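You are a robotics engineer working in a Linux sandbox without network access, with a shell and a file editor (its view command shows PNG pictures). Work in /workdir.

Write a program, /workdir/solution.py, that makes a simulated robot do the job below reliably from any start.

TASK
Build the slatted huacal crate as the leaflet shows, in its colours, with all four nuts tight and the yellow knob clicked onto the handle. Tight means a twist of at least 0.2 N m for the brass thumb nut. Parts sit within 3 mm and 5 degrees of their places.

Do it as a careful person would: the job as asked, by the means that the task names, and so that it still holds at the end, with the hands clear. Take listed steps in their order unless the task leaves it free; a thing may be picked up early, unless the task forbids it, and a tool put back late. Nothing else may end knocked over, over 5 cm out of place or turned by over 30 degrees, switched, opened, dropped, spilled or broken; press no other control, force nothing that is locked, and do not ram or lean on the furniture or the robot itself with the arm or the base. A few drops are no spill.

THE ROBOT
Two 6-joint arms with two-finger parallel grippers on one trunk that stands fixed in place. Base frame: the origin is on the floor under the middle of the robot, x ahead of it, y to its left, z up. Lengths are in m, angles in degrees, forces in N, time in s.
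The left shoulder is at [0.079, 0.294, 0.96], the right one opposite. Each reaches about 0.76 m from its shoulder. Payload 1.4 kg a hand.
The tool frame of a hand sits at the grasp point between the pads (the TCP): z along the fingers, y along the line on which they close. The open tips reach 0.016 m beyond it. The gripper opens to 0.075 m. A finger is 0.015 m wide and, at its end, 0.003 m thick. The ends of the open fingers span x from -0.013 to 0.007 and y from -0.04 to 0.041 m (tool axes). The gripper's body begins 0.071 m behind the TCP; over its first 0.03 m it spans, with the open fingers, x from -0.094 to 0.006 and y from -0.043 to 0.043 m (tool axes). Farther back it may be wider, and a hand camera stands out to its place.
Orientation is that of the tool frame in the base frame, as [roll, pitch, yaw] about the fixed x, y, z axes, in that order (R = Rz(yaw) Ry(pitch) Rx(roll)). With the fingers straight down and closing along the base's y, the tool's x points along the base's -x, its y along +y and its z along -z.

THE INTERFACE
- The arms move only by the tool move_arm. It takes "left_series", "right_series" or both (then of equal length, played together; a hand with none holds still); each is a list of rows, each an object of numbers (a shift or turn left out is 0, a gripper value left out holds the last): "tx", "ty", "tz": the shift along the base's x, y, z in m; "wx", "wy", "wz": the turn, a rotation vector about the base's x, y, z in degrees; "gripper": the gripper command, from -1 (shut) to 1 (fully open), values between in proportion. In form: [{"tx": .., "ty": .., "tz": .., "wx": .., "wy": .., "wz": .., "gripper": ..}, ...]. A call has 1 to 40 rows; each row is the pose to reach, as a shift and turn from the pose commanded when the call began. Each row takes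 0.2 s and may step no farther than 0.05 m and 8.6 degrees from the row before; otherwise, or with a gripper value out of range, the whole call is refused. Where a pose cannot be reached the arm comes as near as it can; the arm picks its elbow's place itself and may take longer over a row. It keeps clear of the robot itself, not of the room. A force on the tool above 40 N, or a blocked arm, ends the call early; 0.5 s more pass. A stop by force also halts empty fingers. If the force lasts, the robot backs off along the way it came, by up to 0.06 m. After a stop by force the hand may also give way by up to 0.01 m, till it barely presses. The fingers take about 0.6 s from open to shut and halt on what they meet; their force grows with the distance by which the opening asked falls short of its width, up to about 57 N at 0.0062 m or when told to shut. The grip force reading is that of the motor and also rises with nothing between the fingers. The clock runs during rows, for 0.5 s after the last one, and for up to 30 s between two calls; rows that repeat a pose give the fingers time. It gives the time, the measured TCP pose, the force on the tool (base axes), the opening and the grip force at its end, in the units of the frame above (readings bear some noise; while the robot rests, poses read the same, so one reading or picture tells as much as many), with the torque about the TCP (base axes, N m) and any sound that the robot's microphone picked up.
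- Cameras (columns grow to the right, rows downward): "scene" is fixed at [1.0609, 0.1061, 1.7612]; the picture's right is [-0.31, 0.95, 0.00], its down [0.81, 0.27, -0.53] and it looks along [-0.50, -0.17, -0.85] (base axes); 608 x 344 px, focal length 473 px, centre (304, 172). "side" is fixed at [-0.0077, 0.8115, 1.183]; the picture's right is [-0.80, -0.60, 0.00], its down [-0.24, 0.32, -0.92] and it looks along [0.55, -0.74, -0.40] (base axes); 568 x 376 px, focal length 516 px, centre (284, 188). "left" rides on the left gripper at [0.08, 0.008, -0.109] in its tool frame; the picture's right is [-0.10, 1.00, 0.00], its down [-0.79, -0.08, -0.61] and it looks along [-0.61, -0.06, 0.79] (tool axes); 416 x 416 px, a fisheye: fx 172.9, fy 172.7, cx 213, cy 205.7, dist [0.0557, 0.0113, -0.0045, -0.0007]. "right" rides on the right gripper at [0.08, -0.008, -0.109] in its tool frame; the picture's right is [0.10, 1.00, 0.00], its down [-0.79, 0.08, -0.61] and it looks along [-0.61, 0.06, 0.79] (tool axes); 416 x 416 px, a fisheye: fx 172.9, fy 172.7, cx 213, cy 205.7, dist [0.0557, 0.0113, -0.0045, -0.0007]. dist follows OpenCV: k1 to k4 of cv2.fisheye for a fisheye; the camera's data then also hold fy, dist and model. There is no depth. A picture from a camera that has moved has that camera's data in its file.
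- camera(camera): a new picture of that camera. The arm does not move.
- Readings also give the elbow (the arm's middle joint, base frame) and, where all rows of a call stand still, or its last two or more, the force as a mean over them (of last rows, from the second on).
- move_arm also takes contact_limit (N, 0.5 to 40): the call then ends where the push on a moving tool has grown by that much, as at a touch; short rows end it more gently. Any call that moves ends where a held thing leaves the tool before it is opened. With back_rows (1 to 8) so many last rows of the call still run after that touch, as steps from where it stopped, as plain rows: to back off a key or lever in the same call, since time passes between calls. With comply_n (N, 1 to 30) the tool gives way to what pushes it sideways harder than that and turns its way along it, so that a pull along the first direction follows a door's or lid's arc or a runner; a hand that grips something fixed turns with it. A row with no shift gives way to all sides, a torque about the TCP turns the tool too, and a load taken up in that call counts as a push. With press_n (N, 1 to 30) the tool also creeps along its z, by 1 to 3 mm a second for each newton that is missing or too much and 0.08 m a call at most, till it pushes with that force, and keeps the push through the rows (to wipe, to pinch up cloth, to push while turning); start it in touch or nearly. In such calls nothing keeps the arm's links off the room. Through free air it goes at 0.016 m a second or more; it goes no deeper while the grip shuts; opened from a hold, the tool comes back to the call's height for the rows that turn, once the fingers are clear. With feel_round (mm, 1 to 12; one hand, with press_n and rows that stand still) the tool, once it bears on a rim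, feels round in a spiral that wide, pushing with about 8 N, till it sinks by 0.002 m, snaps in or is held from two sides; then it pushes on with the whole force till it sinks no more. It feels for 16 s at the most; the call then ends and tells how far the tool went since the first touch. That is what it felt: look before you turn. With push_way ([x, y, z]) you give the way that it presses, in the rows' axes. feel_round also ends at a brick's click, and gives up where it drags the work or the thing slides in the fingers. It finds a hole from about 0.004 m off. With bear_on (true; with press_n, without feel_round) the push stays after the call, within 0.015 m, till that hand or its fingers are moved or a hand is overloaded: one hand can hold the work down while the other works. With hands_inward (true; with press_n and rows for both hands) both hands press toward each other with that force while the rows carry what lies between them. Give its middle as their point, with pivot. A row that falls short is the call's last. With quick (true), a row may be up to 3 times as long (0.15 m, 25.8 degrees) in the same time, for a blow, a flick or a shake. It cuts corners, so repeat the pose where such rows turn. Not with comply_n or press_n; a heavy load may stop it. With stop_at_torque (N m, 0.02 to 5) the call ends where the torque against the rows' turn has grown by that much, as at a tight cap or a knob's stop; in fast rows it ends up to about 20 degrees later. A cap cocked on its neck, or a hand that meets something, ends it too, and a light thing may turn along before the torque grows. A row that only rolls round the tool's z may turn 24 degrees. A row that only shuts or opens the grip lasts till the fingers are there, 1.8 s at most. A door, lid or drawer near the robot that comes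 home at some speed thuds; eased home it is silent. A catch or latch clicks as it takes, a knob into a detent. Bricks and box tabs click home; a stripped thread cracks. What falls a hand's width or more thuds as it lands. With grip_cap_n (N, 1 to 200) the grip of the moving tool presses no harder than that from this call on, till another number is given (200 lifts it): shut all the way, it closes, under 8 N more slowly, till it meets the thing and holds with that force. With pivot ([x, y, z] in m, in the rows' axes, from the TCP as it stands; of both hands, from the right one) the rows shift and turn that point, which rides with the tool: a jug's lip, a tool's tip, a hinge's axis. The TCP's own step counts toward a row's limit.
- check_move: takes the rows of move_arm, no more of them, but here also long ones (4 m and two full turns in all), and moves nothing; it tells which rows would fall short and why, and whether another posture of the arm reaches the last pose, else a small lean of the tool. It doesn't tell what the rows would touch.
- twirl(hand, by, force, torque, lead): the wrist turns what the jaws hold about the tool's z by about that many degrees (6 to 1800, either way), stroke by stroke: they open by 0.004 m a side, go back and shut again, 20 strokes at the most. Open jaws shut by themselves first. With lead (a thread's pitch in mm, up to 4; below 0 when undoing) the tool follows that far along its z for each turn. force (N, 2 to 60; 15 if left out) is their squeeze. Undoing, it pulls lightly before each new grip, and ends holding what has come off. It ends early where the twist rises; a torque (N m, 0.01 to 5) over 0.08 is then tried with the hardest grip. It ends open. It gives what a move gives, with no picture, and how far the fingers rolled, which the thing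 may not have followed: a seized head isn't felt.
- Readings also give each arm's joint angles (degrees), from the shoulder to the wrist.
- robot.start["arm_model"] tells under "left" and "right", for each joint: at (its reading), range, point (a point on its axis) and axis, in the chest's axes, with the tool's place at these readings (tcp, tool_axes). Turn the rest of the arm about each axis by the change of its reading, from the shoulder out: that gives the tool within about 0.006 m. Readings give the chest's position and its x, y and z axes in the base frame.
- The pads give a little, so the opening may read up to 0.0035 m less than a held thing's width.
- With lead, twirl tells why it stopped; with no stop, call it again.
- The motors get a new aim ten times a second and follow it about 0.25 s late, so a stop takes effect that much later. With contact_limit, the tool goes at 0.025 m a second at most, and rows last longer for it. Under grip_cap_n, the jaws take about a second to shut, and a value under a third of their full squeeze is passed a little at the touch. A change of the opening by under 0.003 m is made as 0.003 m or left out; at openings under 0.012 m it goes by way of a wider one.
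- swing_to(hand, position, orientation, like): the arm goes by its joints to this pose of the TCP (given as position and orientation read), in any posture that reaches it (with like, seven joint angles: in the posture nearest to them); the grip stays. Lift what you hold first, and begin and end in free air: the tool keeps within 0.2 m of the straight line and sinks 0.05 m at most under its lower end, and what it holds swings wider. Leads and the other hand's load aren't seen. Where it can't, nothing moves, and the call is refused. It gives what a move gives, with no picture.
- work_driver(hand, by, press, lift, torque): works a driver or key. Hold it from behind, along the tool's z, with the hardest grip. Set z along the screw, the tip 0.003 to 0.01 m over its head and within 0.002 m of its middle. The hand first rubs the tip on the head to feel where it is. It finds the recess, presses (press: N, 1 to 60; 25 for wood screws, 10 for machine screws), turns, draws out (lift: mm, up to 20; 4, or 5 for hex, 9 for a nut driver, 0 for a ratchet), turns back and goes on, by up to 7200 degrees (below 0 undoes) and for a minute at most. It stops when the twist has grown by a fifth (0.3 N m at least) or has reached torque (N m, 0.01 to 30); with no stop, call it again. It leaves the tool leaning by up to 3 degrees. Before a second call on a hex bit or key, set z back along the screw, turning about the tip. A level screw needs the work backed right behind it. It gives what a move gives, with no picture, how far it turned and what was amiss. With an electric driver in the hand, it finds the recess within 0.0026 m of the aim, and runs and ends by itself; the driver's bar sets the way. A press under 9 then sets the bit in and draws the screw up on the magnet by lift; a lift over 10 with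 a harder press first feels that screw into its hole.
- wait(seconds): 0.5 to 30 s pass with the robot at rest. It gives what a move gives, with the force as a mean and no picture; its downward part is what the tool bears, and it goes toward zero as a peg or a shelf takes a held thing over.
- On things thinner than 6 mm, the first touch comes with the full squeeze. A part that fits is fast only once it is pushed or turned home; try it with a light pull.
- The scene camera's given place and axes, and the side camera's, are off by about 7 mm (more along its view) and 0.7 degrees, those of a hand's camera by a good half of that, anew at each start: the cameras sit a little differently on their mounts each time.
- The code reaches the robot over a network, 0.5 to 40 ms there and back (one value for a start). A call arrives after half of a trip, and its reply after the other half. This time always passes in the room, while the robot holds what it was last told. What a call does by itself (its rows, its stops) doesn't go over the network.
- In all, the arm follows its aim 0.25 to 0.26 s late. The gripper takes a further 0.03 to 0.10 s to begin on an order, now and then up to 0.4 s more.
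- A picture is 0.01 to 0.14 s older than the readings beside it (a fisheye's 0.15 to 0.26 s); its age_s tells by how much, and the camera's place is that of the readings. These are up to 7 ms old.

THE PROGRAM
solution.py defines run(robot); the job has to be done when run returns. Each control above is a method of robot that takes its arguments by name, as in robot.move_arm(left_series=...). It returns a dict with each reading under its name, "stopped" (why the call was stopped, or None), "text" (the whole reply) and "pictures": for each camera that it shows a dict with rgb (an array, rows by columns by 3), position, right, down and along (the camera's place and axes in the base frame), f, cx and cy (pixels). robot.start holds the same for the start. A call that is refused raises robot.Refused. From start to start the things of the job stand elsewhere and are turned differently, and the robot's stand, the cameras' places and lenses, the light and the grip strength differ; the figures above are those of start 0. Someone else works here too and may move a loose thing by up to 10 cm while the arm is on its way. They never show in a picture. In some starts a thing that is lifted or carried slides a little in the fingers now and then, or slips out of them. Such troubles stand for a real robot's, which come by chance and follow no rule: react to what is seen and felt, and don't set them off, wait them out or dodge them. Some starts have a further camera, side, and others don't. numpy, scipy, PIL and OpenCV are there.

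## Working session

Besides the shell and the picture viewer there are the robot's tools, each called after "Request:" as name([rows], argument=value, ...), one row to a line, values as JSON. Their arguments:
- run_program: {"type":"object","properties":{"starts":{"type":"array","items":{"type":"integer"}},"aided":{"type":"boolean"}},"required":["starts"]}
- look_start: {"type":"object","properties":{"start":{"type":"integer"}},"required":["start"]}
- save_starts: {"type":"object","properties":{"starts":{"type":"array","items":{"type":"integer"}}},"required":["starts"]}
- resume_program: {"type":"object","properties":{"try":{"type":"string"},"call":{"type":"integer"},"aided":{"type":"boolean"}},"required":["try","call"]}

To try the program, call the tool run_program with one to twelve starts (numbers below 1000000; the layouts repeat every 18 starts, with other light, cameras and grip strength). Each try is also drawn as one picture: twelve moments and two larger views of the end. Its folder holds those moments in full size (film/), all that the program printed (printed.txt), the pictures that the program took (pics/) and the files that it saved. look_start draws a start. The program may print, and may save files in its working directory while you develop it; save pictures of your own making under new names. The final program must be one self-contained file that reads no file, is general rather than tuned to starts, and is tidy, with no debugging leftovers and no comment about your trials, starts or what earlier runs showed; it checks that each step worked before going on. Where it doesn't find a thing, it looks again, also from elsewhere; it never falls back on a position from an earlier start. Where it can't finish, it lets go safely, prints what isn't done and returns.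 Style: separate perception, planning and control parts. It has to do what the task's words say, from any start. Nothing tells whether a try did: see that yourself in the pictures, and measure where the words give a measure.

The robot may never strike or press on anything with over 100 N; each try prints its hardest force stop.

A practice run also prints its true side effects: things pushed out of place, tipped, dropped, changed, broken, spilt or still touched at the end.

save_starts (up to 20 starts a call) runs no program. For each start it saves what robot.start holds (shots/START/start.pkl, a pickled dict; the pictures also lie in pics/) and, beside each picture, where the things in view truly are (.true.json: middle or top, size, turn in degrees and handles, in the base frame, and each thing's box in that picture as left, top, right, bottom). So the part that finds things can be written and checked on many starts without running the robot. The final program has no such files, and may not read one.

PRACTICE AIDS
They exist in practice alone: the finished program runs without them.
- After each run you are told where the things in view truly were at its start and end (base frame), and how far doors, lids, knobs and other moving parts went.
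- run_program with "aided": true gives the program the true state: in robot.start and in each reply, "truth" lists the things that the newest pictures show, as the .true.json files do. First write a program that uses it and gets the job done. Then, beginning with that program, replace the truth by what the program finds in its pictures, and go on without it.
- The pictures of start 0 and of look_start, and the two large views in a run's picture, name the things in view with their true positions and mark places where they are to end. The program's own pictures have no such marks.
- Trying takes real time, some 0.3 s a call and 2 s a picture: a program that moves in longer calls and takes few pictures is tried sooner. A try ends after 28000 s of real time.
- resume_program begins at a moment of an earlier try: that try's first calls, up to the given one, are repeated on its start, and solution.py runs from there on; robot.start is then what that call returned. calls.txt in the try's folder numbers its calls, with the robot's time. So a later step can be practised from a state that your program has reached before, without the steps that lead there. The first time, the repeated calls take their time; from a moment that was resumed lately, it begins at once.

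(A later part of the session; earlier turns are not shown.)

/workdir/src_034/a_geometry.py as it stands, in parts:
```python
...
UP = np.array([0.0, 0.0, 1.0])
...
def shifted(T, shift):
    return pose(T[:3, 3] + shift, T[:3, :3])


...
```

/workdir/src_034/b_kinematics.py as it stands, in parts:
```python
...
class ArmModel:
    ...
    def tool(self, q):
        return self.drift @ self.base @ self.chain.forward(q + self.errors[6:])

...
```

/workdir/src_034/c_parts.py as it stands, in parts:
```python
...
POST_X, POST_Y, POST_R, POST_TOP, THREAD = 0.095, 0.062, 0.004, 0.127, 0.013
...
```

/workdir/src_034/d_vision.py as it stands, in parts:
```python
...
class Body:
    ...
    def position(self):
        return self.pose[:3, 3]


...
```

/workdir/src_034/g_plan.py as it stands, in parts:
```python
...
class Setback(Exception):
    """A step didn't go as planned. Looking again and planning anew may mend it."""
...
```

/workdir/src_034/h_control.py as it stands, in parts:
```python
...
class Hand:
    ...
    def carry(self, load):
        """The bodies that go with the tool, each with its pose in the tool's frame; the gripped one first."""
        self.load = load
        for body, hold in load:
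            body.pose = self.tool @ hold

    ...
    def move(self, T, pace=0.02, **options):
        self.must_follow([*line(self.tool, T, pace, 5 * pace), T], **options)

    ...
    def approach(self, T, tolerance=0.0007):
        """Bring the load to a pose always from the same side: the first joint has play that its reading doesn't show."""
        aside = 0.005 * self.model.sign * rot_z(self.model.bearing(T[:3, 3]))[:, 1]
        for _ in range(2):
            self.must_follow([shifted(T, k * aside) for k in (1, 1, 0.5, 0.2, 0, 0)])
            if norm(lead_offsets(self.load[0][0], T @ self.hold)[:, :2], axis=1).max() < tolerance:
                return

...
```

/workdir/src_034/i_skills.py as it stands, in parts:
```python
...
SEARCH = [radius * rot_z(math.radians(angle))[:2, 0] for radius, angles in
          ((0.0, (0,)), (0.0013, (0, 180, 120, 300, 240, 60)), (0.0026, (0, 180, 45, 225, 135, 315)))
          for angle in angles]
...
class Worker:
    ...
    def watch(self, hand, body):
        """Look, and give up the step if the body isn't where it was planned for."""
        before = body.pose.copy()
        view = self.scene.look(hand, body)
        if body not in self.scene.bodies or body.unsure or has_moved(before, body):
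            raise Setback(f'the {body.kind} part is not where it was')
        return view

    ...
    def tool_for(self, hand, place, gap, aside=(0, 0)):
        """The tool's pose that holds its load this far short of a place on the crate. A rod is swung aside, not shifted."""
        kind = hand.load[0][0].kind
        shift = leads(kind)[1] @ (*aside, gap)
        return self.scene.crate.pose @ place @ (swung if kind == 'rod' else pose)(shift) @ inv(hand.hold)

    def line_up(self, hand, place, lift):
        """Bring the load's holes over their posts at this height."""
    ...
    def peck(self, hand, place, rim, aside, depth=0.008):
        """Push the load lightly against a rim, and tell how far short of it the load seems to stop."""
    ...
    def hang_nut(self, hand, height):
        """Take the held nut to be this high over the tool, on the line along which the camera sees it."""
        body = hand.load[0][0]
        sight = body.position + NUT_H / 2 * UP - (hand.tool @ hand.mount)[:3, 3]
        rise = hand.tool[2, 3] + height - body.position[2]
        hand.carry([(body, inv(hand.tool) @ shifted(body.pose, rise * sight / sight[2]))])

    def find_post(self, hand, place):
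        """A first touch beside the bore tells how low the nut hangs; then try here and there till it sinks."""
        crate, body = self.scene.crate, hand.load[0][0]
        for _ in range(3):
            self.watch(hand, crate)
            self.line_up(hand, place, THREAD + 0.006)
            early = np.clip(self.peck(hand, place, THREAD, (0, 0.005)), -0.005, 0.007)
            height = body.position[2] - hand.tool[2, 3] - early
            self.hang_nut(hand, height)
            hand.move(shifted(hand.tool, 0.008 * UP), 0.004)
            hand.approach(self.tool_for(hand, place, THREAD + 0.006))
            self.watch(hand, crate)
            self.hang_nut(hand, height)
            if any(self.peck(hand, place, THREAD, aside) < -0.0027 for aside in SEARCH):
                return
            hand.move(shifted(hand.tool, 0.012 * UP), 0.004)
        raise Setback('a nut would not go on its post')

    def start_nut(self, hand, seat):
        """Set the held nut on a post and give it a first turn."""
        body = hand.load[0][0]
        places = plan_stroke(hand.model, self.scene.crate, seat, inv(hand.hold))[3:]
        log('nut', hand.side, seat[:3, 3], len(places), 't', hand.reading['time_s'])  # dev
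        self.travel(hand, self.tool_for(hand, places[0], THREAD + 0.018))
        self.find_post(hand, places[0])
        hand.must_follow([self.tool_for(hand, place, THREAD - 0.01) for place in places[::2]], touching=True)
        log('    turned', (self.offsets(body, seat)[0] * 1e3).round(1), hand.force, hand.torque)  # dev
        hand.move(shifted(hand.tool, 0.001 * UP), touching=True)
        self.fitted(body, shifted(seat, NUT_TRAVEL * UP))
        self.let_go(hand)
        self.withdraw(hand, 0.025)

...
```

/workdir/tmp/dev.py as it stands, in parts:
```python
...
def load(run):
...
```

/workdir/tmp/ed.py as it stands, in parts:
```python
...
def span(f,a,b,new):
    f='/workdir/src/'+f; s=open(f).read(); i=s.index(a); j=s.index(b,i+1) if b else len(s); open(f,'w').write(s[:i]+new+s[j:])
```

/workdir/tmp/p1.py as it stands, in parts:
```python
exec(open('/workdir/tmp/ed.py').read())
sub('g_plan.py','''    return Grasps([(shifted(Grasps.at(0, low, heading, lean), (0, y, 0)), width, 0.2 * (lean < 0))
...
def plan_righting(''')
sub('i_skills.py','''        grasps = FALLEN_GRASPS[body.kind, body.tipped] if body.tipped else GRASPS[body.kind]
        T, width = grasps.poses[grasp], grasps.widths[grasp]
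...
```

```bash
cd /workdir && cat > tmp/p.py <<'E'
exec(open('/workdir/tmp/ed.py').read())
span('i_skills.py','    def find_post(self, hand, place):','    def start_nut(','''    def feel_nut(self, hand, place):
        """How high over the tool the held nut hangs, by touching the post beside the bore."""
        body = hand.load[0][0]
        for _ in range(3):
            early = min(self.peck(hand, place, THREAD, (0, 0.005)), 0.007)
            if early > -0.0038:
                return body.position[2] - hand.tool[2, 3] - early
            hand.carry([(body, inv(hand.tool) @ shifted(body.pose, -early * UP))])
        raise Setback('a nut does not meet its post')

    def find_post(self, hand, place):
        """Try the nut here and there till it sinks onto the post."""
        crate = self.scene.crate
        for _ in range(3):
            self.watch(hand, crate)
            self.line_up(hand, place, THREAD + 0.006)
            height = self.feel_nut(hand, place)
            self.hang_nut(hand, height)
            hand.move(shifted(hand.tool, 0.008 * UP), 0.004)
            hand.approach(self.tool_for(hand, place, THREAD + 0.006))
            self.watch(hand, crate)
            self.hang_nut(hand, height)
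            if any(self.peck(hand, place, THREAD, aside) < -0.0027 for aside in SEARCH):
                return
            hand.move(shifted(hand.tool, 0.012 * UP), 0.004)
        raise Setback('a nut would not go on its post')

''')
E
cat tmp/ed.py; python3 tmp/p.py; diff src_034/i_skills.py src/i_skills.py; pkill -f replay.py; cat src/g_plan.py
```

```text
def sub(f,a,b,n=1):
    f='/workdir/src/'+f; s=open(f).read(); assert s.count(a)>=1,(f,a); open(f,'w').write(s.replace(a,b,n))
def span(f,a,b,new):
    f='/workdir/src/'+f; s=open(f).read(); i=s.index(a); j=s.index(b,i+1) if b else len(s); open(f,'w').write(s[:i]+new+s[j:])
265a266,275
>     def feel_nut(self, hand, place):
>         """How high over the tool the held nut hangs, by touching the post beside the bore."""
>         body = hand.load[0][0]
>         for _ in range(3):
>             early = min(self.peck(hand, place, THREAD, (0, 0.005)), 0.007)
>             if early > -0.0038:
>                 return body.position[2] - hand.tool[2, 3] - early
>             hand.carry([(body, inv(hand.tool) @ shifted(body.pose, -early * UP))])
>         raise Setback('a nut does not meet its post')
> 
267,268c277,278
<         """A first touch beside the bore tells how low the nut hangs; then try here and there till it sinks."""
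<         crate, body = self.scene.crate, hand.load[0][0]
---
>         """Try the nut here and there till it sinks onto the post."""
>         crate = self.scene.crate
272,273c282
<             early = np.clip(self.peck(hand, place, THREAD, (0, 0.005)), -0.005, 0.007)
<             height = body.position[2] - hand.tool[2, 3] - early
---
>             height = self.feel_nut(hand, place)


# --------------------------------------------------------------------------------------
# Planning: room for the hand
# --------------------------------------------------------------------------------------

JOINT_MARGIN, WELL_BENT = math.radians(5), math.radians(38)
CLEARANCES = ((0.002, 0.0), (0.006, 0.004), (0.014, 0.012))
SHOULDER_BAR = ((0.0, -0.46), (0.168, 0.46), 0.87)
HOVER = 0.045


class Setback(Exception):
    """A step didn't go as planned. Looking again and planning anew may mend it."""


def spread(a, b, spacing):
    a, b = np.asarray(a, float), np.asarray(b, float)
    return np.linspace(a, b, 1 + math.ceil(norm(b - a) / spacing))


@functools.lru_cache(None)
def hand_points(opening):
    """Points on the underside of the hand, and which of the clearances each one needs."""
    finger = np.array([(7, 23, -60), (7, 11, -26), (7, 6.3, -14), (7, 2.8, 6), (7, 1, 14), (4.5, 0.5, 16),
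                       (-5, 0.5, 16),
                       (-14, 2.8, 6), (-31, 6.3, -14), (-41, 11, -26), (-56, 19, -44), (-94, 23, -56)]) / 1000
    outer = np.vstack([spread(a, b, 0.005) for a, b in zip(finger, finger[1:])])
    points = fingers(np.vstack([spread(p * (1, 0, 1), p, 0.007) for p in outer]), opening)
    for y in np.linspace(-0.045, 0.045, 10):
        points.append(spread((-0.094, y, -0.06), (0.008, y, -0.06), 0.009))
        points += [spread((x, y, -0.069), (x, y, -0.087), 0.009) for x in (-0.094, 0.008)]
    for a in np.arange(16) * math.pi / 8:
        x, y = 0.031 * math.cos(a) - 0.044, 0.031 * math.sin(a)
        points.append(spread((x, y, -0.09), (x, y, -0.2), 0.01))
    for y in (-0.008, 0.008):
        points.append(spread((-0.015, 0, -0.107), (0.075, y, -0.107), 0.007))
        points.append(np.mgrid[-1:2, -1:2, -1:2].reshape(3, -1).T * 0.011 @ rot_y(-0.66).T + (0.086, y, -0.117))
    points = np.vstack(points)
    return points, (points[:, 2] < -0.012).astype(int)


def outline_points(shape):
    """Points along all edges of a shape and under its cylinders."""
    below = [spread(c - half * axis, c + half * axis, 0.006) - r * UP * (1 - abs(axis[2]))
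             for c, axis, r, half, *_ in shape.cylinders]
    return np.vstack([shape.edges[::2, :3], *below])


class Room:
    """Heights of all that stands on the table, widened by each of the clearances."""

    def __init__(self, scene, without=(), more=()):
        heights = height_map([b for b in scene.bodies if b not in without] + list(more))
        heights[scene.clutter] = np.maximum(heights[scene.clutter], 0.2)
        rows, columns = cells(SHOULDER_BAR[:2])
        heights[slice(*rows), slice(*columns)] = SHOULDER_BAR[2] - TABLE_Z
        self.heights = np.array([cv2.dilate(heights, disc(aside)) + TABLE_Z + above for aside, above in CLEARANCES])

    def clear(self, poses, points, levels):
        p = np.einsum('...ij,nj->...ni', poses[..., :3, :3], points, optimize=True) + poses[..., None, :3, 3]
        return (p[..., 2] >= self.heights[(np.minimum(levels, len(CLEARANCES) - 1), *cells(p))]).all(-1)

    def fits_hand(self, poses, opening, roomier=0):
        points, levels = hand_points(round(opening, 3))
        return self.clear(poses, points, levels + roomier)


def backed(poses, distance):
    """Tool poses drawn back, between straight up and along the fingers."""
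    poses = np.array(poses)
    poses[..., :3, 3] += distance * unit(UP - poses[..., :3, 2])
    return poses


def reach_costs(model, poses):
    """Zero for poses well within the arm's range, more near those at which it has just failed, infinite outside its range."""
    margin = model.margin(poses)
    shunned = sum(np.exp(-(((poses - T) * (2, 2, 2, 25)) ** 2).sum((-2, -1))) for T in model.troubles)
    return np.where(margin > JOINT_MARGIN, np.maximum(0, 1 - margin / 0.4) + 1.5 * shunned, np.inf)


def first_in_range(model, poses, start):
    """The first of the poses that is within the arm's range, or else hardly nearer to its end than the start is."""
    margins = model.margin(np.array(poses))
    return next((T for least in (JOINT_MARGIN / 2, model.margin(start) - 0.03)
                 for T, margin in zip(poses, margins) if margin > least), None)


def raised(model, T, height):
    """The nearest pose within reach that is at least this high and turned the same way."""
    outward, lift = rot_z(model.bearing(T[:3, 3]))[:, 0], UP * max(0.0, height - T[2, 3])
    return first_in_range(model, [shifted(T, outward * shift + lift)
                                  for shift in sorted(np.arange(-0.16, 0.1, 0.02), key=abs)], T)


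def plan_route(hand, room, goal, opening):
    """The corners of the lowest way to the goal that keeps the hand and its load clear."""
    model, start = hand.model, hand.tool
    if model.margin(goal) < 0:
        raise Setback('a pose is out of reach')
    load = [apply(hold, outline_points(body.shape)) for body, hold in hand.load]

    def blocked(A, B, roomier):
        path = model.swing(A, B, 0.008)
        clear = room.fits_hand(path, opening, roomier)
        for points in load:
            clear &= room.clear(path, points, min(roomier, 1) * 2)
        return np.sum(~clear)

    options = []
    for height in np.arange(0.79, 1.04, 0.02):
        up, down = raised(model, start, height), raised(model, goal, height)
        if up is not None and down is not None and not blocked(up, down, 2):
            options.append((blocked(start, up, 0) + blocked(down, goal, 0), len(options), [up, down, goal]))
            if options[-1][0] == 0:
                break
    if not options:
        raise Setback('there is no free way')
    return min(options)[2]


# --------------------------------------------------------------------------------------
# Planning: grasps
# --------------------------------------------------------------------------------------

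TIP_CORNERS = np.array([(0.007, 0, 0.014), (0.0045, 0, 0.016), (-0.005, 0, 0.016)])
PAD = np.array([0.0, 0.0, 0.010])
LEANS = (0, 10, 18, 25, 32, 39, 45)


class Grasps:
    """Ways to hold one kind of part: tool poses in its frame, its width there, and a cost for each."""

    def __init__(self, rows):
        self.poses, self.widths, self.costs = (np.array(column) for column in zip(*rows))

    @staticmethod
    def at(x, low, heading, lean):
        """The pads meet the part at x, and the fingertips end this high over its underside."""
        T = hand_pose((0, 0, 0), heading, lean)
        return shifted(T, (x, 0, 0) - apply(T, PAD) * (1, 1, 0) + UP * (low - apply(T, TIP_CORNERS)[:, 2].min()))


def bar_grasps(half, extra_cost=0.0):
    offsets = np.r_[-half - 0.003, np.arange(0.062 - half, -half + 0.008, -0.014), np.arange(0.076 - half, 0.02, 0.014)]
    return [(Grasps.at(end * s, 0.002, 90 - 90 * end, lean), SLAT_W, extra_cost + 8 * abs(s) + abs(lean - 20) / 100)
            for end in (1, -1) for s in offsets for lean in LEANS]


def round_grasps(width, low, leans):
    return [(Grasps.at(0, low, heading, lean), width, abs(lean) / 100) for heading in range(0, 360, 15)
            for lean in leans]


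def kit_grasps():
    grasps = {kind: bar_grasps(POST_X) for kind in ('red', 'white', 'green')}
    grasps['short'] = bar_grasps(POST_Y)
    grasps['blue'] = [(Grasps.at(0, LUG_TOP - 0.026, heading, lean), LUG_W if heading % 180 else LUG_T,
                       abs(lean - 15) / 100)
                      for heading in (0, 90, 180, 270) for lean in LEANS]
    grasps['nut'] = round_grasps(2 * NUT_R, 0.002, LEANS)
    grasps['knob'] = round_grasps(2 * KNOB_R, 0.0045, (-38, -30, -22) + LEANS)
    grasps['rest'] = [(Grasps.at(x * (REST_L - REST_BLOCK) / 2, 0.003, heading, lean), REST_W, abs(lean - 15) / 100)
                      for x in (1, -1) for heading in (0, 180) for lean in LEANS]
    grasps['rod'] = [(Grasps.at((HEAD_L - ROD_L) / 2 - 0.006, ROD_Z - 0.008, 0, lean), 2 * HEAD_R, abs(lean - 39) / 30)
                     for lean in LEANS]
    return {kind: Grasps(rows) for kind, rows in grasps.items()}


def fallen_grasps(kind, tipped):
    """Grasps from which the hand can turn a fallen part about its x axis: a slat by banking, the others by leaning."""
    if kind == 'blue':
        y, low, width = -0.038, 0.003, LUG_W
    elif kind in ROUND:
        y, low, width = *((-0.002, 0.005) if tipped == 1 else (0, 0.002)), 2 * (NUT_R if kind == 'nut' else KNOB_R)
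    else:
        return Grasps([(Grasps.at(x, 0.012, heading, lean), SLAT_H, 8 * abs(x) + abs(lean - 18) / 100)
                       for x in (0, 0.03, -0.03) for heading in (0, 180) for lean in LEANS[::2]])
    return Grasps([(shifted(Grasps.at(0, low, heading, lean), (0, y, 0)), width, abs(lean - 15) / 200)
                   for heading in (90, 270) for lean in (-38, -32, 0, 18, 32, 39, 45)])


GRASPS = kit_grasps()
FALLEN_GRASPS = {key: fallen_grasps(*key) for key in FALLEN}
PLAY_NARROW, PLAY_WIDE = 0.009, 0.016


def grasps_of(body):
    return FALLEN_GRASPS[body.kind, body.tipped] if body.tipped else GRASPS[body.kind]


def grasp_costs(model, room, poses, widths):
    """What it costs to bring the open fingers to each of these tool poses; infinite where they can't get there."""
    costs = np.maximum(reach_costs(model, poses), reach_costs(model, backed(poses, HOVER)))
    for width in set(widths):
        chosen = np.flatnonzero(np.isfinite(costs) & (widths == width))
        way = np.array([backed(poses[chosen], d) for d in (0, 0.015, 0.03, HOVER)])
        costs[chosen[~room.fits_hand(way, width + PLAY_NARROW).all(0)]] = np.inf
        costs[chosen] += 0.5 * ~room.fits_hand(way[0], width
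                                               + PLAY_WIDE) + 0.3 * ~room.fits_hand(way[1], width + PLAY_WIDE, 1)
    return costs


def finger_play(room, T, width):
    """How much wider than a part the fingers open on their way to this tool pose."""
    roomy = room.fits_hand(np.array([backed(T, d) for d in (0, 0.015, 0.03)]), width + PLAY_WIDE).all()
    return PLAY_WIDE if roomy else PLAY_NARROW


def pick_costs(hand, scene, body):
    grasps = grasps_of(body)
    riders = scene.of_kind('rod') if body.kind == 'rest' else []
    costs = grasp_costs(hand.model, Room(scene, [body] + riders), body.pose @ grasps.poses, grasps.widths)
    return costs + grasps.costs + 5 * max(0.0, hand.model.distance(body.position) - 0.5)


def lowest_release(model, room, seat, grasp, width):
    """How far above its seat a slat held like this has to be let go, and the cost of the way there."""
    top = TABLE_Z + POST_TOP - seat[2, 3]
    lifts = np.r_[np.arange(0, top, 0.003), top + 0.012, top + 0.025]
    poses = np.array([shifted(seat @ grasp, UP * lift) for lift in lifts])
    cost = reach_costs(model, poses[[0, -1]]).max()
    if not np.isfinite(cost):
        return 0.0, cost
    blocked = np.flatnonzero(~room.fits_hand(poses, width + PLAY_NARROW))
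    drop = lifts[blocked[-1]] + 0.003 if len(blocked) else 0.0
    return drop, cost + 40 * drop if drop < min(0.035, top - 0.02) or not len(blocked) else np.inf


NUT_GRIP = Grasps.at(0, 0.004, 0, 18)
NUT_SEATS = [pose(post + UP * (POST_TOP - THREAD)) for post in POSTS]
STARTED_NUTS = [shifted(seat, NUT_TRAVEL * UP) for seat in NUT_SEATS]


def plan_stroke(model, crate, seat, grasp):
    """Places of a nut, 4 degrees apart, in the longest clockwise turn that the arm can make with this grasp."""
    middle = model.bearing(apply(crate.pose, seat[:3, 3])) - yaw_of(crate.pose)
    places = np.array([seat @ pose(rotation=rot_z(middle + a)) for a in np.radians(np.arange(120, -121, -4))])
    joints = model.joints(np.array([pose(lift * UP) @ crate.pose @ places @ grasp for lift in (0, THREAD + 0.012)]))
    reached = ((model.chain.margin(joints) > 0.8 * JOINT_MARGIN) & (joints[..., 2] > WELL_BENT)).all(0)
    runs = [list(run) for good, run in itertools.groupby(range(len(places)), reached.__getitem__) if good]
    return places[max(runs, key=len, default=[])]


ROD_SEATS = [turn @ pose((ROD_L / 2 - HEAD_L - LUG_FACE, 0, EYE_HEIGHT - ROD_Z)) for turn in (np.eye(4), HALF_TURN)]
KNOB_SEAT = inv(ROD_SEATS[0]) @ pose((LUG_FACE, 0, EYE_HEIGHT), [(0, 0, 1), (0, -1, 0), (1, 0, 0)])
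SPIGOT = ROD_L - HEAD_L - 2 * LUG_FACE
LUG_GRIPS = [place @ turn @ Grasps.at(0, LUG_TOP - 0.02, 90, lean)
             for place in slat_places(len(LAYERS) - 1) for turn in (np.eye(4), HALF_TURN) for lean in (18, 25, 32)]


def sliding_cost(model, seat, kind, hold, length):
    """What it costs to bring a part to its seat along its axis from this far away."""
    back = leads(kind)[1][:, 2]
    return reach_costs(model, np.array([seat @ pose(gap * back) @ inv(hold)
                                        for gap in np.linspace(0, length, 5)])).max()


def round_hold(grasp):
    """The pose of a round part in the tool's frame, turned about its own axis to face as the hand does."""
    return inv(grasp) @ pose(rotation=rot_z(math.atan2(-grasp[0, 1], grasp[1, 1])))


def plan_lug_grasp(hand, scene):
    """A tool pose, in the crate's frame, that takes the nearer lug from outside."""
    poses = scene.crate.pose @ np.array(LUG_GRIPS)
    costs = np.maximum(reach_costs(hand.model, poses), reach_costs(hand.model, backed(poses, HOVER)))
    costs += [10 * hand.model.distance(T[:3, 3]) + T[2, 0] for T in backed(poses, HOVER)]
    if not np.isfinite(costs.min()):
        raise Setback('the crate is out of reach')
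    return LUG_GRIPS[costs.argmin()]


# --------------------------------------------------------------------------------------
# Planning: places to put things down
# --------------------------------------------------------------------------------------

def free_spots(scene, body, without, reserved):
    """Poses on the table at which the body would lie clear of everything and outside the reserved area."""
< truncated lines 307-347 >
...[:, :3]))].any() or later is not None
    progress = must_leave | (away < norm(body.position[:2] - homes, axis=1).min() - 0.04)
    worth = np.minimum(onward.min(0),
                       np.where(progress, 5, np.inf)) + 3 * away + norm(spots[:, :2, 3] - body.position[:2], axis=1)
    options = []
    for hand in hands:
        costs = pick_costs(hand, scene, body)
        for g in np.argsort(costs)[:8]:
            total = costs[g] + worth + reach_costs(hand.model, spots @ grasps.poses[g])
            options += [(total[s], hand, g, s) for s in np.argsort(total)[:300] if np.isfinite(total[s])]
    for _, hand, g, s in sorted(options, key=lambda option: option[0]):
        needs = [(room, hand, grasps.poses[g], grasps.widths[g])]
        if np.isfinite(onward[:, s].min()):
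            needs += [(r, *wanted[onward[:, s].argmin()]) for r in (room, later) if r]
        if all(np.isfinite(grasp_costs(h.model, r, (spots[s] @ T)[None], np.array([w]))[0]) for r, h, T, w in needs):
            return hand, g, spots[s]
    return None


def plan_inspection(scene, hands, body):
    """A hand and its pose for a look at a part from close above, or None."""
    room, options = Room(scene, [held for hand in hands for held, _ in hand.load]), []
    least = 0.055 if body.kind in ROUND else 0.22 if body is scene.crate else 0.13
    for hand in hands:
        bearing = math.degrees(hand.model.bearing(body.position))
        for lift, turn, lean in itertools.product((0, 0.03, 0.06, 0.1), (0, 30, -30, 60, -60), (5, 18, 32, 45)):
            T = hand_pose(body.position * (1, 1, 0) + (TABLE_Z + least + lift) * UP, bearing + turn, lean)
            cost = reach_costs(hand.model, T) + 10 * lift + abs(turn) / 200 + abs(lean - 15) / 100
            if np.isfinite(cost) and room.fits_hand(T, 0.04, 1):
                options.append((cost + hand.model.distance(body.position) + 10 * len(hand.load), hand, T))
    return min(options, key=lambda option: option[0])[1:] if options else None


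def releases(body, grasp, width):
    """Poses over a spot in which a fallen part, held like this, is turned so far that it drops on its next side, with costs."""
    points, levels = hand_points(round(width + PLAY_NARROW, 3))
    is_slat = body.kind in LAYERS[:-1]
    angles = (60, -60, 52, -52) if is_slat else (83, -83, 77, -77) if body.tipped == 2 else (-83, -77, -70)
    for angle in angles:
        T = tipped_over(body.shape, math.radians(angle))
        lift = max(0.0, 0.001 - (apply(T @ grasp, points)[:, 2] - np.array(CLEARANCES)[levels, 1]).min())
        if lift < (0.002 if is_slat else 0.005):
            yield shifted(T, lift * UP), (90 - abs(angle)) / 15 + 100 * lift


def righting_takers(hands, body):
    """The hands, tool poses and widths with which a fallen part can be turned."""
    grasps = grasps_of(body)
    return [(hand, T, width) for hand in hands
            for T, width in zip(grasps.poses, grasps.widths) if any(releases(body, T, width))]


def plan_righting(scene, hands, body, reserved):
    """A hand, the fallen part's pose as it is to be taken, a grasp, and its pose when it is let go; or None."""
    grasps, room = grasps_of(body), Room(scene, [body])
    lying = np.array([body.pose @ pose(rotation=rot_z(a))
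                      for a in np.radians(np.arange(0, 360, 15 if body.tipped == 2 else 360))])
    spots = free_spots(scene, body, [body], reserved)
    spots = spots[np.argsort(norm(spots[:, :3, 3] - body.position, axis=1))[:6000]]
    options = []
    for hand, (g, grasp) in itertools.product(hands, enumerate(grasps.poses)):
        costs = grasps.costs[g] + grasp_costs(hand.model, room, lying @ grasp, np.full(len(lying), grasps.widths[g]))
        worth = 3 * norm(spots[:, :2, 3] - hand.model.chain.base[:2] - (0.34, 0),
                         axis=1) + norm(spots[:, :3, 3] - body.position, axis=1)
        for release, cost in releases(body, grasp, grasps.widths[g]) if np.isfinite(costs.min()) else ():
            total = costs.min() + cost + worth + reach_costs(hand.model, spots @ release @ grasp)
            options += [(total[s], hand, lying[costs.argmin()], g, spots[s] @ release)
                        for s in np.argsort(total)[:200] if np.isfinite(total[s])]
    for _, hand, T, g, goal in sorted(options, key=lambda option: option[0]):
        if grasp_costs(hand.model, room, (goal @ grasps.poses[g])[None], grasps.widths[[g]])[0] < np.inf:
            return hand, T, g, goal
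    return None


def plan_crate_move(scene, hands, reserved):
    """A hand, its grasp on the handle, the width there, and a pose for the crate outside the reserved area."""
    crate, options = scene.crate, []
    taken = cv2.dilate((height_map(scene.loose) > 0).astype(np.uint8), disc(0.01)) > 0
    taken |= scene.clutter | (cv2.dilate(scene.table.astype(np.uint8), disc(0.03)) == 0)
    for way in (1, -1):
        for shift in np.arange(0.02, 0.4, 0.01):
            goal = shifted(crate.pose, (0, way * shift, 0))
            under = cells(apply(goal, DECK_OUTLINE))
            if taken[under].any():
                break
            if not reserved[under].any():
                for hand, heading, lean in itertools.product(hands, (0, 180), (0, 10, 18)):
                    grasp = Grasps.at(0, EYE_HEIGHT - 0.009, heading, lean)
                    poses = np.array([crate.pose @ grasp, goal @ grasp])
                    options.append((5 * shift + reach_costs(hand.model, np.r_[poses, backed(poses, HOVER)]).max(),
                                    hand, grasp, 2 * ROD_R, goal))
                break
    cost, *move = min(options, key=lambda option: option[0], default=[np.inf])
    if not np.isfinite(cost):
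        raise Setback('the crate cannot be moved aside')
    return move


# --------------------------------------------------------------------------------------
# Planning: dragging things over the table
# --------------------------------------------------------------------------------------

POST_GRIP_Z = 0.078


def dragged(states, handles, shifts, gyration, steps=8):
    """States (x, y, yaw) that a thing passes when a point of it is pulled straight and it turns freely about that point."""
    x, y, yaw = np.moveaxis(np.asarray(states, float), -1, 0)
    r = (handles[..., 0] + 1j * handles[..., 1]) * np.exp(1j * yaw)
    point, step = x + 1j * y + r, (shifts[..., 0] + 1j * shifts[..., 1]) / steps
    path = []
    for _ in range(steps):
        turn = (r.conjugate() * step).imag / (gyration ** 2 + np.abs(r) ** 2)
        point, r, yaw = point + step, r * np.exp(1j * turn), yaw + turn
        path.append(np.stack([(point - r).real, (point - r).imag, yaw], -1))
    return np.stack(path, -2)


def rim(half_length, half_width):
    corners = [(half_length, half_width, 0), (-half_length, half_width, 0), (-half_length, -half_width, 0),
               (half_length, -half_width, 0)]
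    return np.vstack([spread(a, b, 0.018) for a, b in zip(corners, corners[1:] + corners[:1])])


DECK_OUTLINE = rim(POST_X + DECK_RIM, POST_Y + DECK_RIM)


def station_miss(states, station):
    """How far the floor is from its station, in units of what is allowed."""
    return np.maximum(norm(states[..., :2] - station[:2], axis=-1) / 0.012,
                      np.abs(wrap(states[..., 2] - station[2], math.pi)) / 0.09)


def plan_floor_strokes(scene, hands, station):
    """Series of pulls at the posts that bring the floor to its station, best first: (post, shift, states passed) each."""
    in_the_way = cv2.dilate((height_map(scene.loose) > 0).astype(np.float32), disc(0.004))
    in_the_way += 30 * (scene.clutter | ~scene.table)
    bases = np.array([hand.model.chain.base[:2] for hand in hands])
    post, angle, length = (a.ravel() for a in np.meshgrid(range(4), np.arange(24) * math.pi / 12,
                                                          (0.012, 0.025, 0.04, 0.06, 0.09, 0.12, 0.16)))
    shifts = length[:, None] * np.column_stack([np.cos(angle), np.sin(angle)])
    beam, done = [(0.0, state_of(scene.crate.pose), [])], []
    for _ in range(6):
        options = []
        for spent, state, strokes in beam:
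            paths = dragged(state, POSTS[post], shifts, 0.1)
            start = placed(state, POSTS)[post]
            reach = np.maximum(*(norm(p[:, None] - bases, axis=2) for p in (start, start + shifts))).min(1)
            cost = spent + 1 + 3 * length + 30 * np.maximum(reach - 0.53, 0) + np.where(reach > 0.58, np.inf, 0)
            cost += 0.1 * in_the_way[cells(placed(paths[:, 1::2], DECK_OUTLINE))].sum((1, 2))
            ends = paths[:, -1]
            left = 25 * norm(ends[:, :2] - station[:2], axis=1) + 2.5 * np.abs(wrap(ends[:, 2] - station[2], math.pi))
            options += [(cost[k] + left[k], cost[k], ends[k], strokes + [(post[k], shifts[k], paths[k])])
                        for k in np.argsort(cost + left)[:40]]
        options.sort(key=lambda option: option[0])
        done += [o for o in options if station_miss(o[2], station) < 0.7]
        distinct = {tuple(np.round(o[2] / (0.015, 0.015, 0.12))): o
                    for o in options[::-1] if station_miss(o[2], station) >= 0.7}
        beam = [o[1:] for o in sorted(distinct.values(), key=lambda option: option[0])[:25]]
    return [o[3] for o in sorted(done, key=lambda option: option[0]) + options if np.isfinite(o[0])]


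def plan_crate_slide(scene, hands, station):
    """A free hand, its grasp on a top slat, the width there, and a pose for the crate nearer the station; or None."""
    crate, state, held = scene.crate, state_of(scene.crate.pose), [body for hand in hands for body, _ in hand.load]
    takers = [(hand, GRASPS[kind], place) for kind, place in [part for part in crate.parts if part[0] in LAYERS][-2:]
              for hand in hands if not hand.load]

    def costs_at(T):
        for hand, grasps, place in takers:
            room = Room(scene, held + [crate], [crate.without(place, T)])
            costs = grasp_costs(hand.model, room, T @ place @ grasps.poses, grasps.widths)
            yield costs + grasps.costs + 0.3 * (grasps.widths < SLAT_W)

    taken = (height_map([body for body in scene.loose if body not in held]) > 0) | scene.clutter
    taken = cv2.dilate(taken.astype(np.uint8), disc(0.004)) > 0
    way, starts = np.r_[station[:2] - state[:2], wrap(station[2] - state[2], math.pi)], list(costs_at(crate.pose))
    goals = [goal for goal in state + way * np.array(list(itertools.product((1, 0.7, 0.4, 0), repeat=3)))
             if station_miss(goal, station) < station_miss(state, station) - 0.8
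             and not taken[cells(placed(np.linspace(state, goal, 9)[1:], DECK_OUTLINE))].any()]
    for goal in sorted(goals, key=lambda goal: round(station_miss(goal, station), 1)):
        options = [((start + end).min(), (start + end).argmin(), *taker)
                   for taker, start, end in zip(takers, starts, costs_at(pose_of(goal)))]
        cost, *best = min(options, key=lambda option: option[0], default=[np.inf])
        if np.isfinite(cost):
            g, hand, grasps, place = best
            return hand, place @ grasps.poses[g], grasps.widths[g], pose_of(goal)
    return None


def plan_post_pull(scene, hands, post, shift, states):
    """A hand and its tool pose at the post, from where it can make this pull."""
    point = apply(scene.crate.pose, POSTS[post] + UP * POST_GRIP_Z)
    without_post = cv2.circle(np.ones(MAP_SIZE, np.uint8), tuple(int(c) for c in cells(point)[::-1]), 12, 0, -1) == 0
    rooms = [Room(scene), Room(scene, [scene.crate], [Body('floor', pose_of(states[-1]))])]
    rooms[0].heights[:, without_post] = TABLE_Z + DECK_TOP
    rooms[1].heights[:, np.roll(without_post, np.rint(shift / MAP_CELL).astype(int), (0, 1))] = TABLE_Z + DECK_TOP
    options = []
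    for hand in hands:
        bearing = math.degrees(hand.model.bearing(point + np.r_[shift, 0] / 2))
        turns = [(turn, lean) for turn in (0, 20, -20, 40, -40, 60, -60) for lean in (15, 25, 35)]
        poses = np.array([hand_pose(point, bearing + turn, lean) for turn, lean in turns])
        costs = np.array([abs(turn) / 200 + abs(lean - 25) / 100 for turn, lean in turns]) + hand.model.distance(point)
        for room, moved in zip(rooms, (poses, poses + pose(np.r_[shift, 0]) - np.eye(4))):
            costs += grasp_costs(hand.model, room, moved, np.full(len(poses), 0.02))
        options.append((costs.min(), hand, poses[costs.argmin()]))
    cost, hand, T = min(options, key=lambda option: option[0])
    return (hand, T) if np.isfinite(cost) else None


def plan_finger_drag(scene, hands, body):
    """A hand, its tool pose with the shut fingertips in a hole of a far slat, and a pull that brings the slat nearer."""
    room = Room(scene, [body])
    half = body.shape.holes[0][0][0]
    outline = rim(half + SLAT_END, SLAT_W / 2)
    options = []
    for hand, end in itertools.product(hands, (half, -half)):
        point = apply(body.pose, (end, 0, SLAT_H))
        bearing = hand.model.bearing(point)
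        for lean, roll, turn in itertools.product((25, 35, 45, 52, 60), (0, 60, -60, 90, -90), (0, 20, -20)):
            R = hand_pose(point, math.degrees(bearing) + turn, lean)[:3, :3] @ rot_z(math.radians(roll))
            corners = TIP_CORNERS @ R.T
            T = pose(point - corners[corners[:, 2].argmin()], R)
            cost = float(reach_costs(hand.model, T)) + lean / 100 + abs(roll) / 200 + abs(turn) / 100
            if np.isfinite(cost) and room.fits_hand(np.array([shifted(T, -0.004 * UP), backed(T, 0.02),
                                                              backed(T, HOVER)]), 0.0).all():
                options.append((cost + 3 * hand.model.distance(point), hand, end, T))
    if not options:
        return None
    _, hand, end, T = min(options, key=lambda option: option[0])
    angle, length = (a.ravel() for a in np.meshgrid(hand.model.bearing(T[:3, 3]) + np.radians(np.arange(110, 251, 10)),
                                                    np.arange(0.04, 0.17, 0.02)))
    shifts = length[:, None] * np.column_stack([np.cos(angle), np.sin(angle)])
    paths = dragged(state_of(body.pose), np.array([end, 0]), shifts, half / 2)
    crowding = (room.heights[2][cells(placed(paths, outline))] > TABLE_Z + 0.02).mean(2)
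    grasps = GRASPS[body.kind]
    costs = 3 * length + 3 * crowding.mean(1) + 10 * crowding[:, -1]
    for k, shift in enumerate(shifts):
        way = line(T, shifted(T, np.r_[shift, 0]), 0.01, 1)
        poses = pose_of(paths[k, -1]) @ grasps.poses
        if room.fits_hand(way, 0.0).all() and np.isfinite(reach_costs(hand.model, way).max()):
            costs[k] += min(3 + 10 * hand.model.distance(way[-1, :3, 3]),
                            (grasps.costs + grasp_costs(hand.model, room, poses, grasps.widths)).min())
        else:
            costs[k] = np.inf
    k = costs.argmin()
    return (hand, T, np.r_[shifts[k], 0], paths[k, -1]) if np.isfinite(costs[k]) else None
```

```bash
cd /workdir && sed -n 302,350p src/g_plan.py; ./final.sh; awk 'length>120 {print FILENAME": "FNR": "$0}' final/solution.py; cat src/a_geometry.py | head -40; cat exp/base.py | head -50
```

```text
def boxed_in(hands, room, body):
    """Whether no hand can get at a part."""
    grasps = grasps_of(body)
    return not any(np.isfinite(grasp_costs(hand.model, room, body.pose @ grasps.poses, grasps.widths)).any()
                   for hand in hands)


def plan_relay(scene, hands, body, wanted, reserved, later=None):
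    """A hand, a grasp and a spot, so that afterwards one of the wanted (hand, tool pose, width) can take the body.

    Where there is no such spot, one that is nearer to a hand that is wanted."""
    grasps = grasps_of(body)
    moved = [body] + (scene.of_kind('rod') if body.kind == 'rest' else [])
    room, spots = Room(scene, moved), free_spots(scene, body, moved, reserved)
    if not len(spots):
        return None
    homes = np.array([hand.model.chain.base[:2] + (0.34, 0) for hand in {hand for hand, _, _ in wanted}])
    away = norm(spots[:, None, :2, 3] - homes, axis=2).min(1)
    onward = np.array([reach_costs(hand.model, spots @ T) for hand, T, _ in wanted])
    must_leave = reserved[cells(apply(body.pose, body.shape.edges[:, :3]))].any() or later is not None
    progress = must_leave | (away < norm(body.position[:2] - homes, axis=1).min() - 0.04)
    worth = np.minimum(onward.min(0),
                       np.where(progress, 5, np.inf)) + 3 * away + norm(spots[:, :2, 3] - body.position[:2], axis=1)
    options = []
    for hand in hands:
        costs = pick_costs(hand, scene, body)
        for g in np.argsort(costs)[:8]:
            total = costs[g] + worth + reach_costs(hand.model, spots @ grasps.poses[g])
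            options += [(total[s], hand, g, s) for s in np.argsort(total)[:300] if np.isfinite(total[s])]
    for _, hand, g, s in sorted(options, key=lambda option: option[0]):
        needs = [(room, hand, grasps.poses[g], grasps.widths[g])]
        if np.isfinite(onward[:, s].min()):
            needs += [(r, *wanted[onward[:, s].argmin()]) for r in (room, later) if r]
        if all(np.isfinite(grasp_costs(h.model, r, (spots[s] @ T)[None], np.array([w]))[0]) for r, h, T, w in needs):
            return hand, g, spots[s]
    return None


def plan_inspection(scene, hands, body):
    """A hand and its pose for a look at a part from close above, or None."""
    room, options = Room(scene, [held for hand in hands for held, _ in hand.load]), []
    least = 0.055 if body.kind in ROUND else 0.22 if body is scene.crate else 0.13
    for hand in hands:
        bearing = math.degrees(hand.model.bearing(body.position))
        for lift, turn, lean in itertools.product((0, 0.03, 0.06, 0.1), (0, 30, -30, 60, -60), (5, 18, 32, 45)):
            T = hand_pose(body.position * (1, 1, 0) + (TABLE_Z + least + lift) * UP, bearing + turn, lean)
            cost = reach_costs(hand.model, T) + 10 * lift + abs(turn) / 200 + abs(lean - 15) / 100
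            if np.isfinite(cost) and room.fits_hand(T, 0.04, 1):
                options.append((cost + hand.model.distance(body.position) + 10 * len(hand.load), hand, T))
  3012  17771 148054 final/solution.py
final/solution.py: 144:         """Joint angles for poses (..., 4, 4), elbow up. Where the arm is too short: NaN, or those of the stretched arm."""
final/solution.py: 397:     """How far a part's leading points are from where they'd be at a pose: two ways across its way, and back along it."""
final/solution.py: 484:     """A part, where it is believed to be and by how many quarter turns it has tipped. Its freedoms are in its own axes."""
final/solution.py: 582:         depth, face, colour, owner = depth.reshape(-1, 5), face.reshape(-1, 5), colour.reshape(-1, 5, 3), owner.reshape(-1, 5)
final/solution.py: 670:     """Move the cameras (within their covariance) and the bodies (within their doubts) till the edges meet the pictures."""
final/solution.py: 916:     """The parts of these kinds that lie on the table in this view, apart from the known ones; fallen kinds on any side."""
final/solution.py: 1001:     """Long edges still fit a body that has slid along them, so the fit is tried to each side as long as that gets better."""
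final/solution.py: 1293:                 body.unsure = body.kind in self.fallen and body.kind in ROUND and norm(body.position - expected[:3, 3]) > 0.23
final/solution.py: 1325:         """The load may sit a little along the fingers from where it was gripped, or have slid or tipped between them."""
final/solution.py: 1470:     """Zero for poses well within the arm's range, more near those at which it has just failed, infinite outside its range."""
final/solution.py: 1748:     """Poses over a spot in which a fallen part, held like this, is turned so far that it drops on its next side, with costs."""
final/solution.py: 1820:     """States (x, y, yaw) that a thing passes when a point of it is pulled straight and it turns freely about that point."""
final/solution.py: 1848:     """Series of pulls at the posts that bring the floor to its station, best first: (post, shift, states passed) each."""
final/solution.py: 1925:     """A hand, its tool pose with the shut fingertips in a hole of a far slat, and a pull that brings the slat nearer."""
final/solution.py: 2114:         """Bring the load to a pose always from the same side: the first joint has play that its reading doesn't show."""
final/solution.py: 2286:         """The tool's pose that holds its load this far short of a place on the crate. A rod is swung aside, not shifted."""
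final/solution.py: 2459:         """Tighten a nut that bears, while the other hand holds the crate; True once it has twice withstood the torque."""
final/solution.py: 2523:         """Try the knob here and there till it goes onto the rod's tip; the pictures tell, for the crate may give way instead."""
final/solution.py: 2723:         """Move a part to a better spot, the rod together with its rest, or set a fallen one up; False if there is no way to."""
"""Builds the slatted huacal crate: slats onto the floor's posts, four nuts, the handle rod and its knob.

The hands' cameras first survey the table and calibrate both arms. From then on every picture is fitted with the
shapes of the parts, which tells where the hand, its load and the parts truly are. Each step is planned from that,
carried out and checked; after a setback the robot looks again and plans anew.
"""
import contextlib
import functools
import itertools
import math

import cv2
import numpy as np
from numpy.linalg import inv, norm
from scipy.linalg import block_diag
from scipy.optimize import least_squares
from scipy.spatial.transform import Rotation

# --------------------------------------------------------------------------------------
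# Geometry
# --------------------------------------------------------------------------------------

UP = np.array([0.0, 0.0, 1.0])


def unit(v):
    v = np.asarray(v, float)
    return v / (norm(v, axis=-1, keepdims=True) + 1e-12)


def rot(vector):
    """Rotation matrix of a rotation vector (radians)."""
    return cv2.Rodrigues(np.asarray(vector, float).reshape(3, 1))[0]


def rotvec(matrix):
    R = matrix[:3, :3]
    axis = np.array([R[2, 1] - R[1, 2], R[0, 2] - R[2, 0], R[1, 0] - R[0, 1]]) / 2
    sine, cosine = math.sqrt(axis @ axis), (R.trace() - 1) / 2
    return axis * math.atan2(sine, cosine) / (sine + 1e-15) if cosine > -0.9 else Rotation.from_matrix(R).as_rotvec()

import pickle, time, os
np.set_printoptions(precision=4, suppress=True, linewidth=170)
class Rec:
    """development recorder"""
    def __init__(self, robot):
        self._r=robot; self.start=robot.start; self.Refused=robot.Refused; self.n=0
        self.f=open('log.pkl','wb'); self._put('start',{},robot.start)
    def _put(self,name,kw,r):
        r=dict(r); r['pictures']={c:dict({k:v for k,v in p.items() if k!='rgb'},png=cv2.imencode('.png',p['rgb'])[1]) for c,p in r.get('pictures',{}).items()}
        pickle.dump((self.n,name,kw,r),self.f); self.f.flush()
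    def __getattr__(self,name):
        fn=getattr(self._r,name)
        def call(**kw):
            r=fn(**kw); self.n+=1; self._put(name,kw,r); return r
        return call

_logf=open('dev.txt','w')
def log(*a): print(*a,file=_logf); _logf.flush()
```

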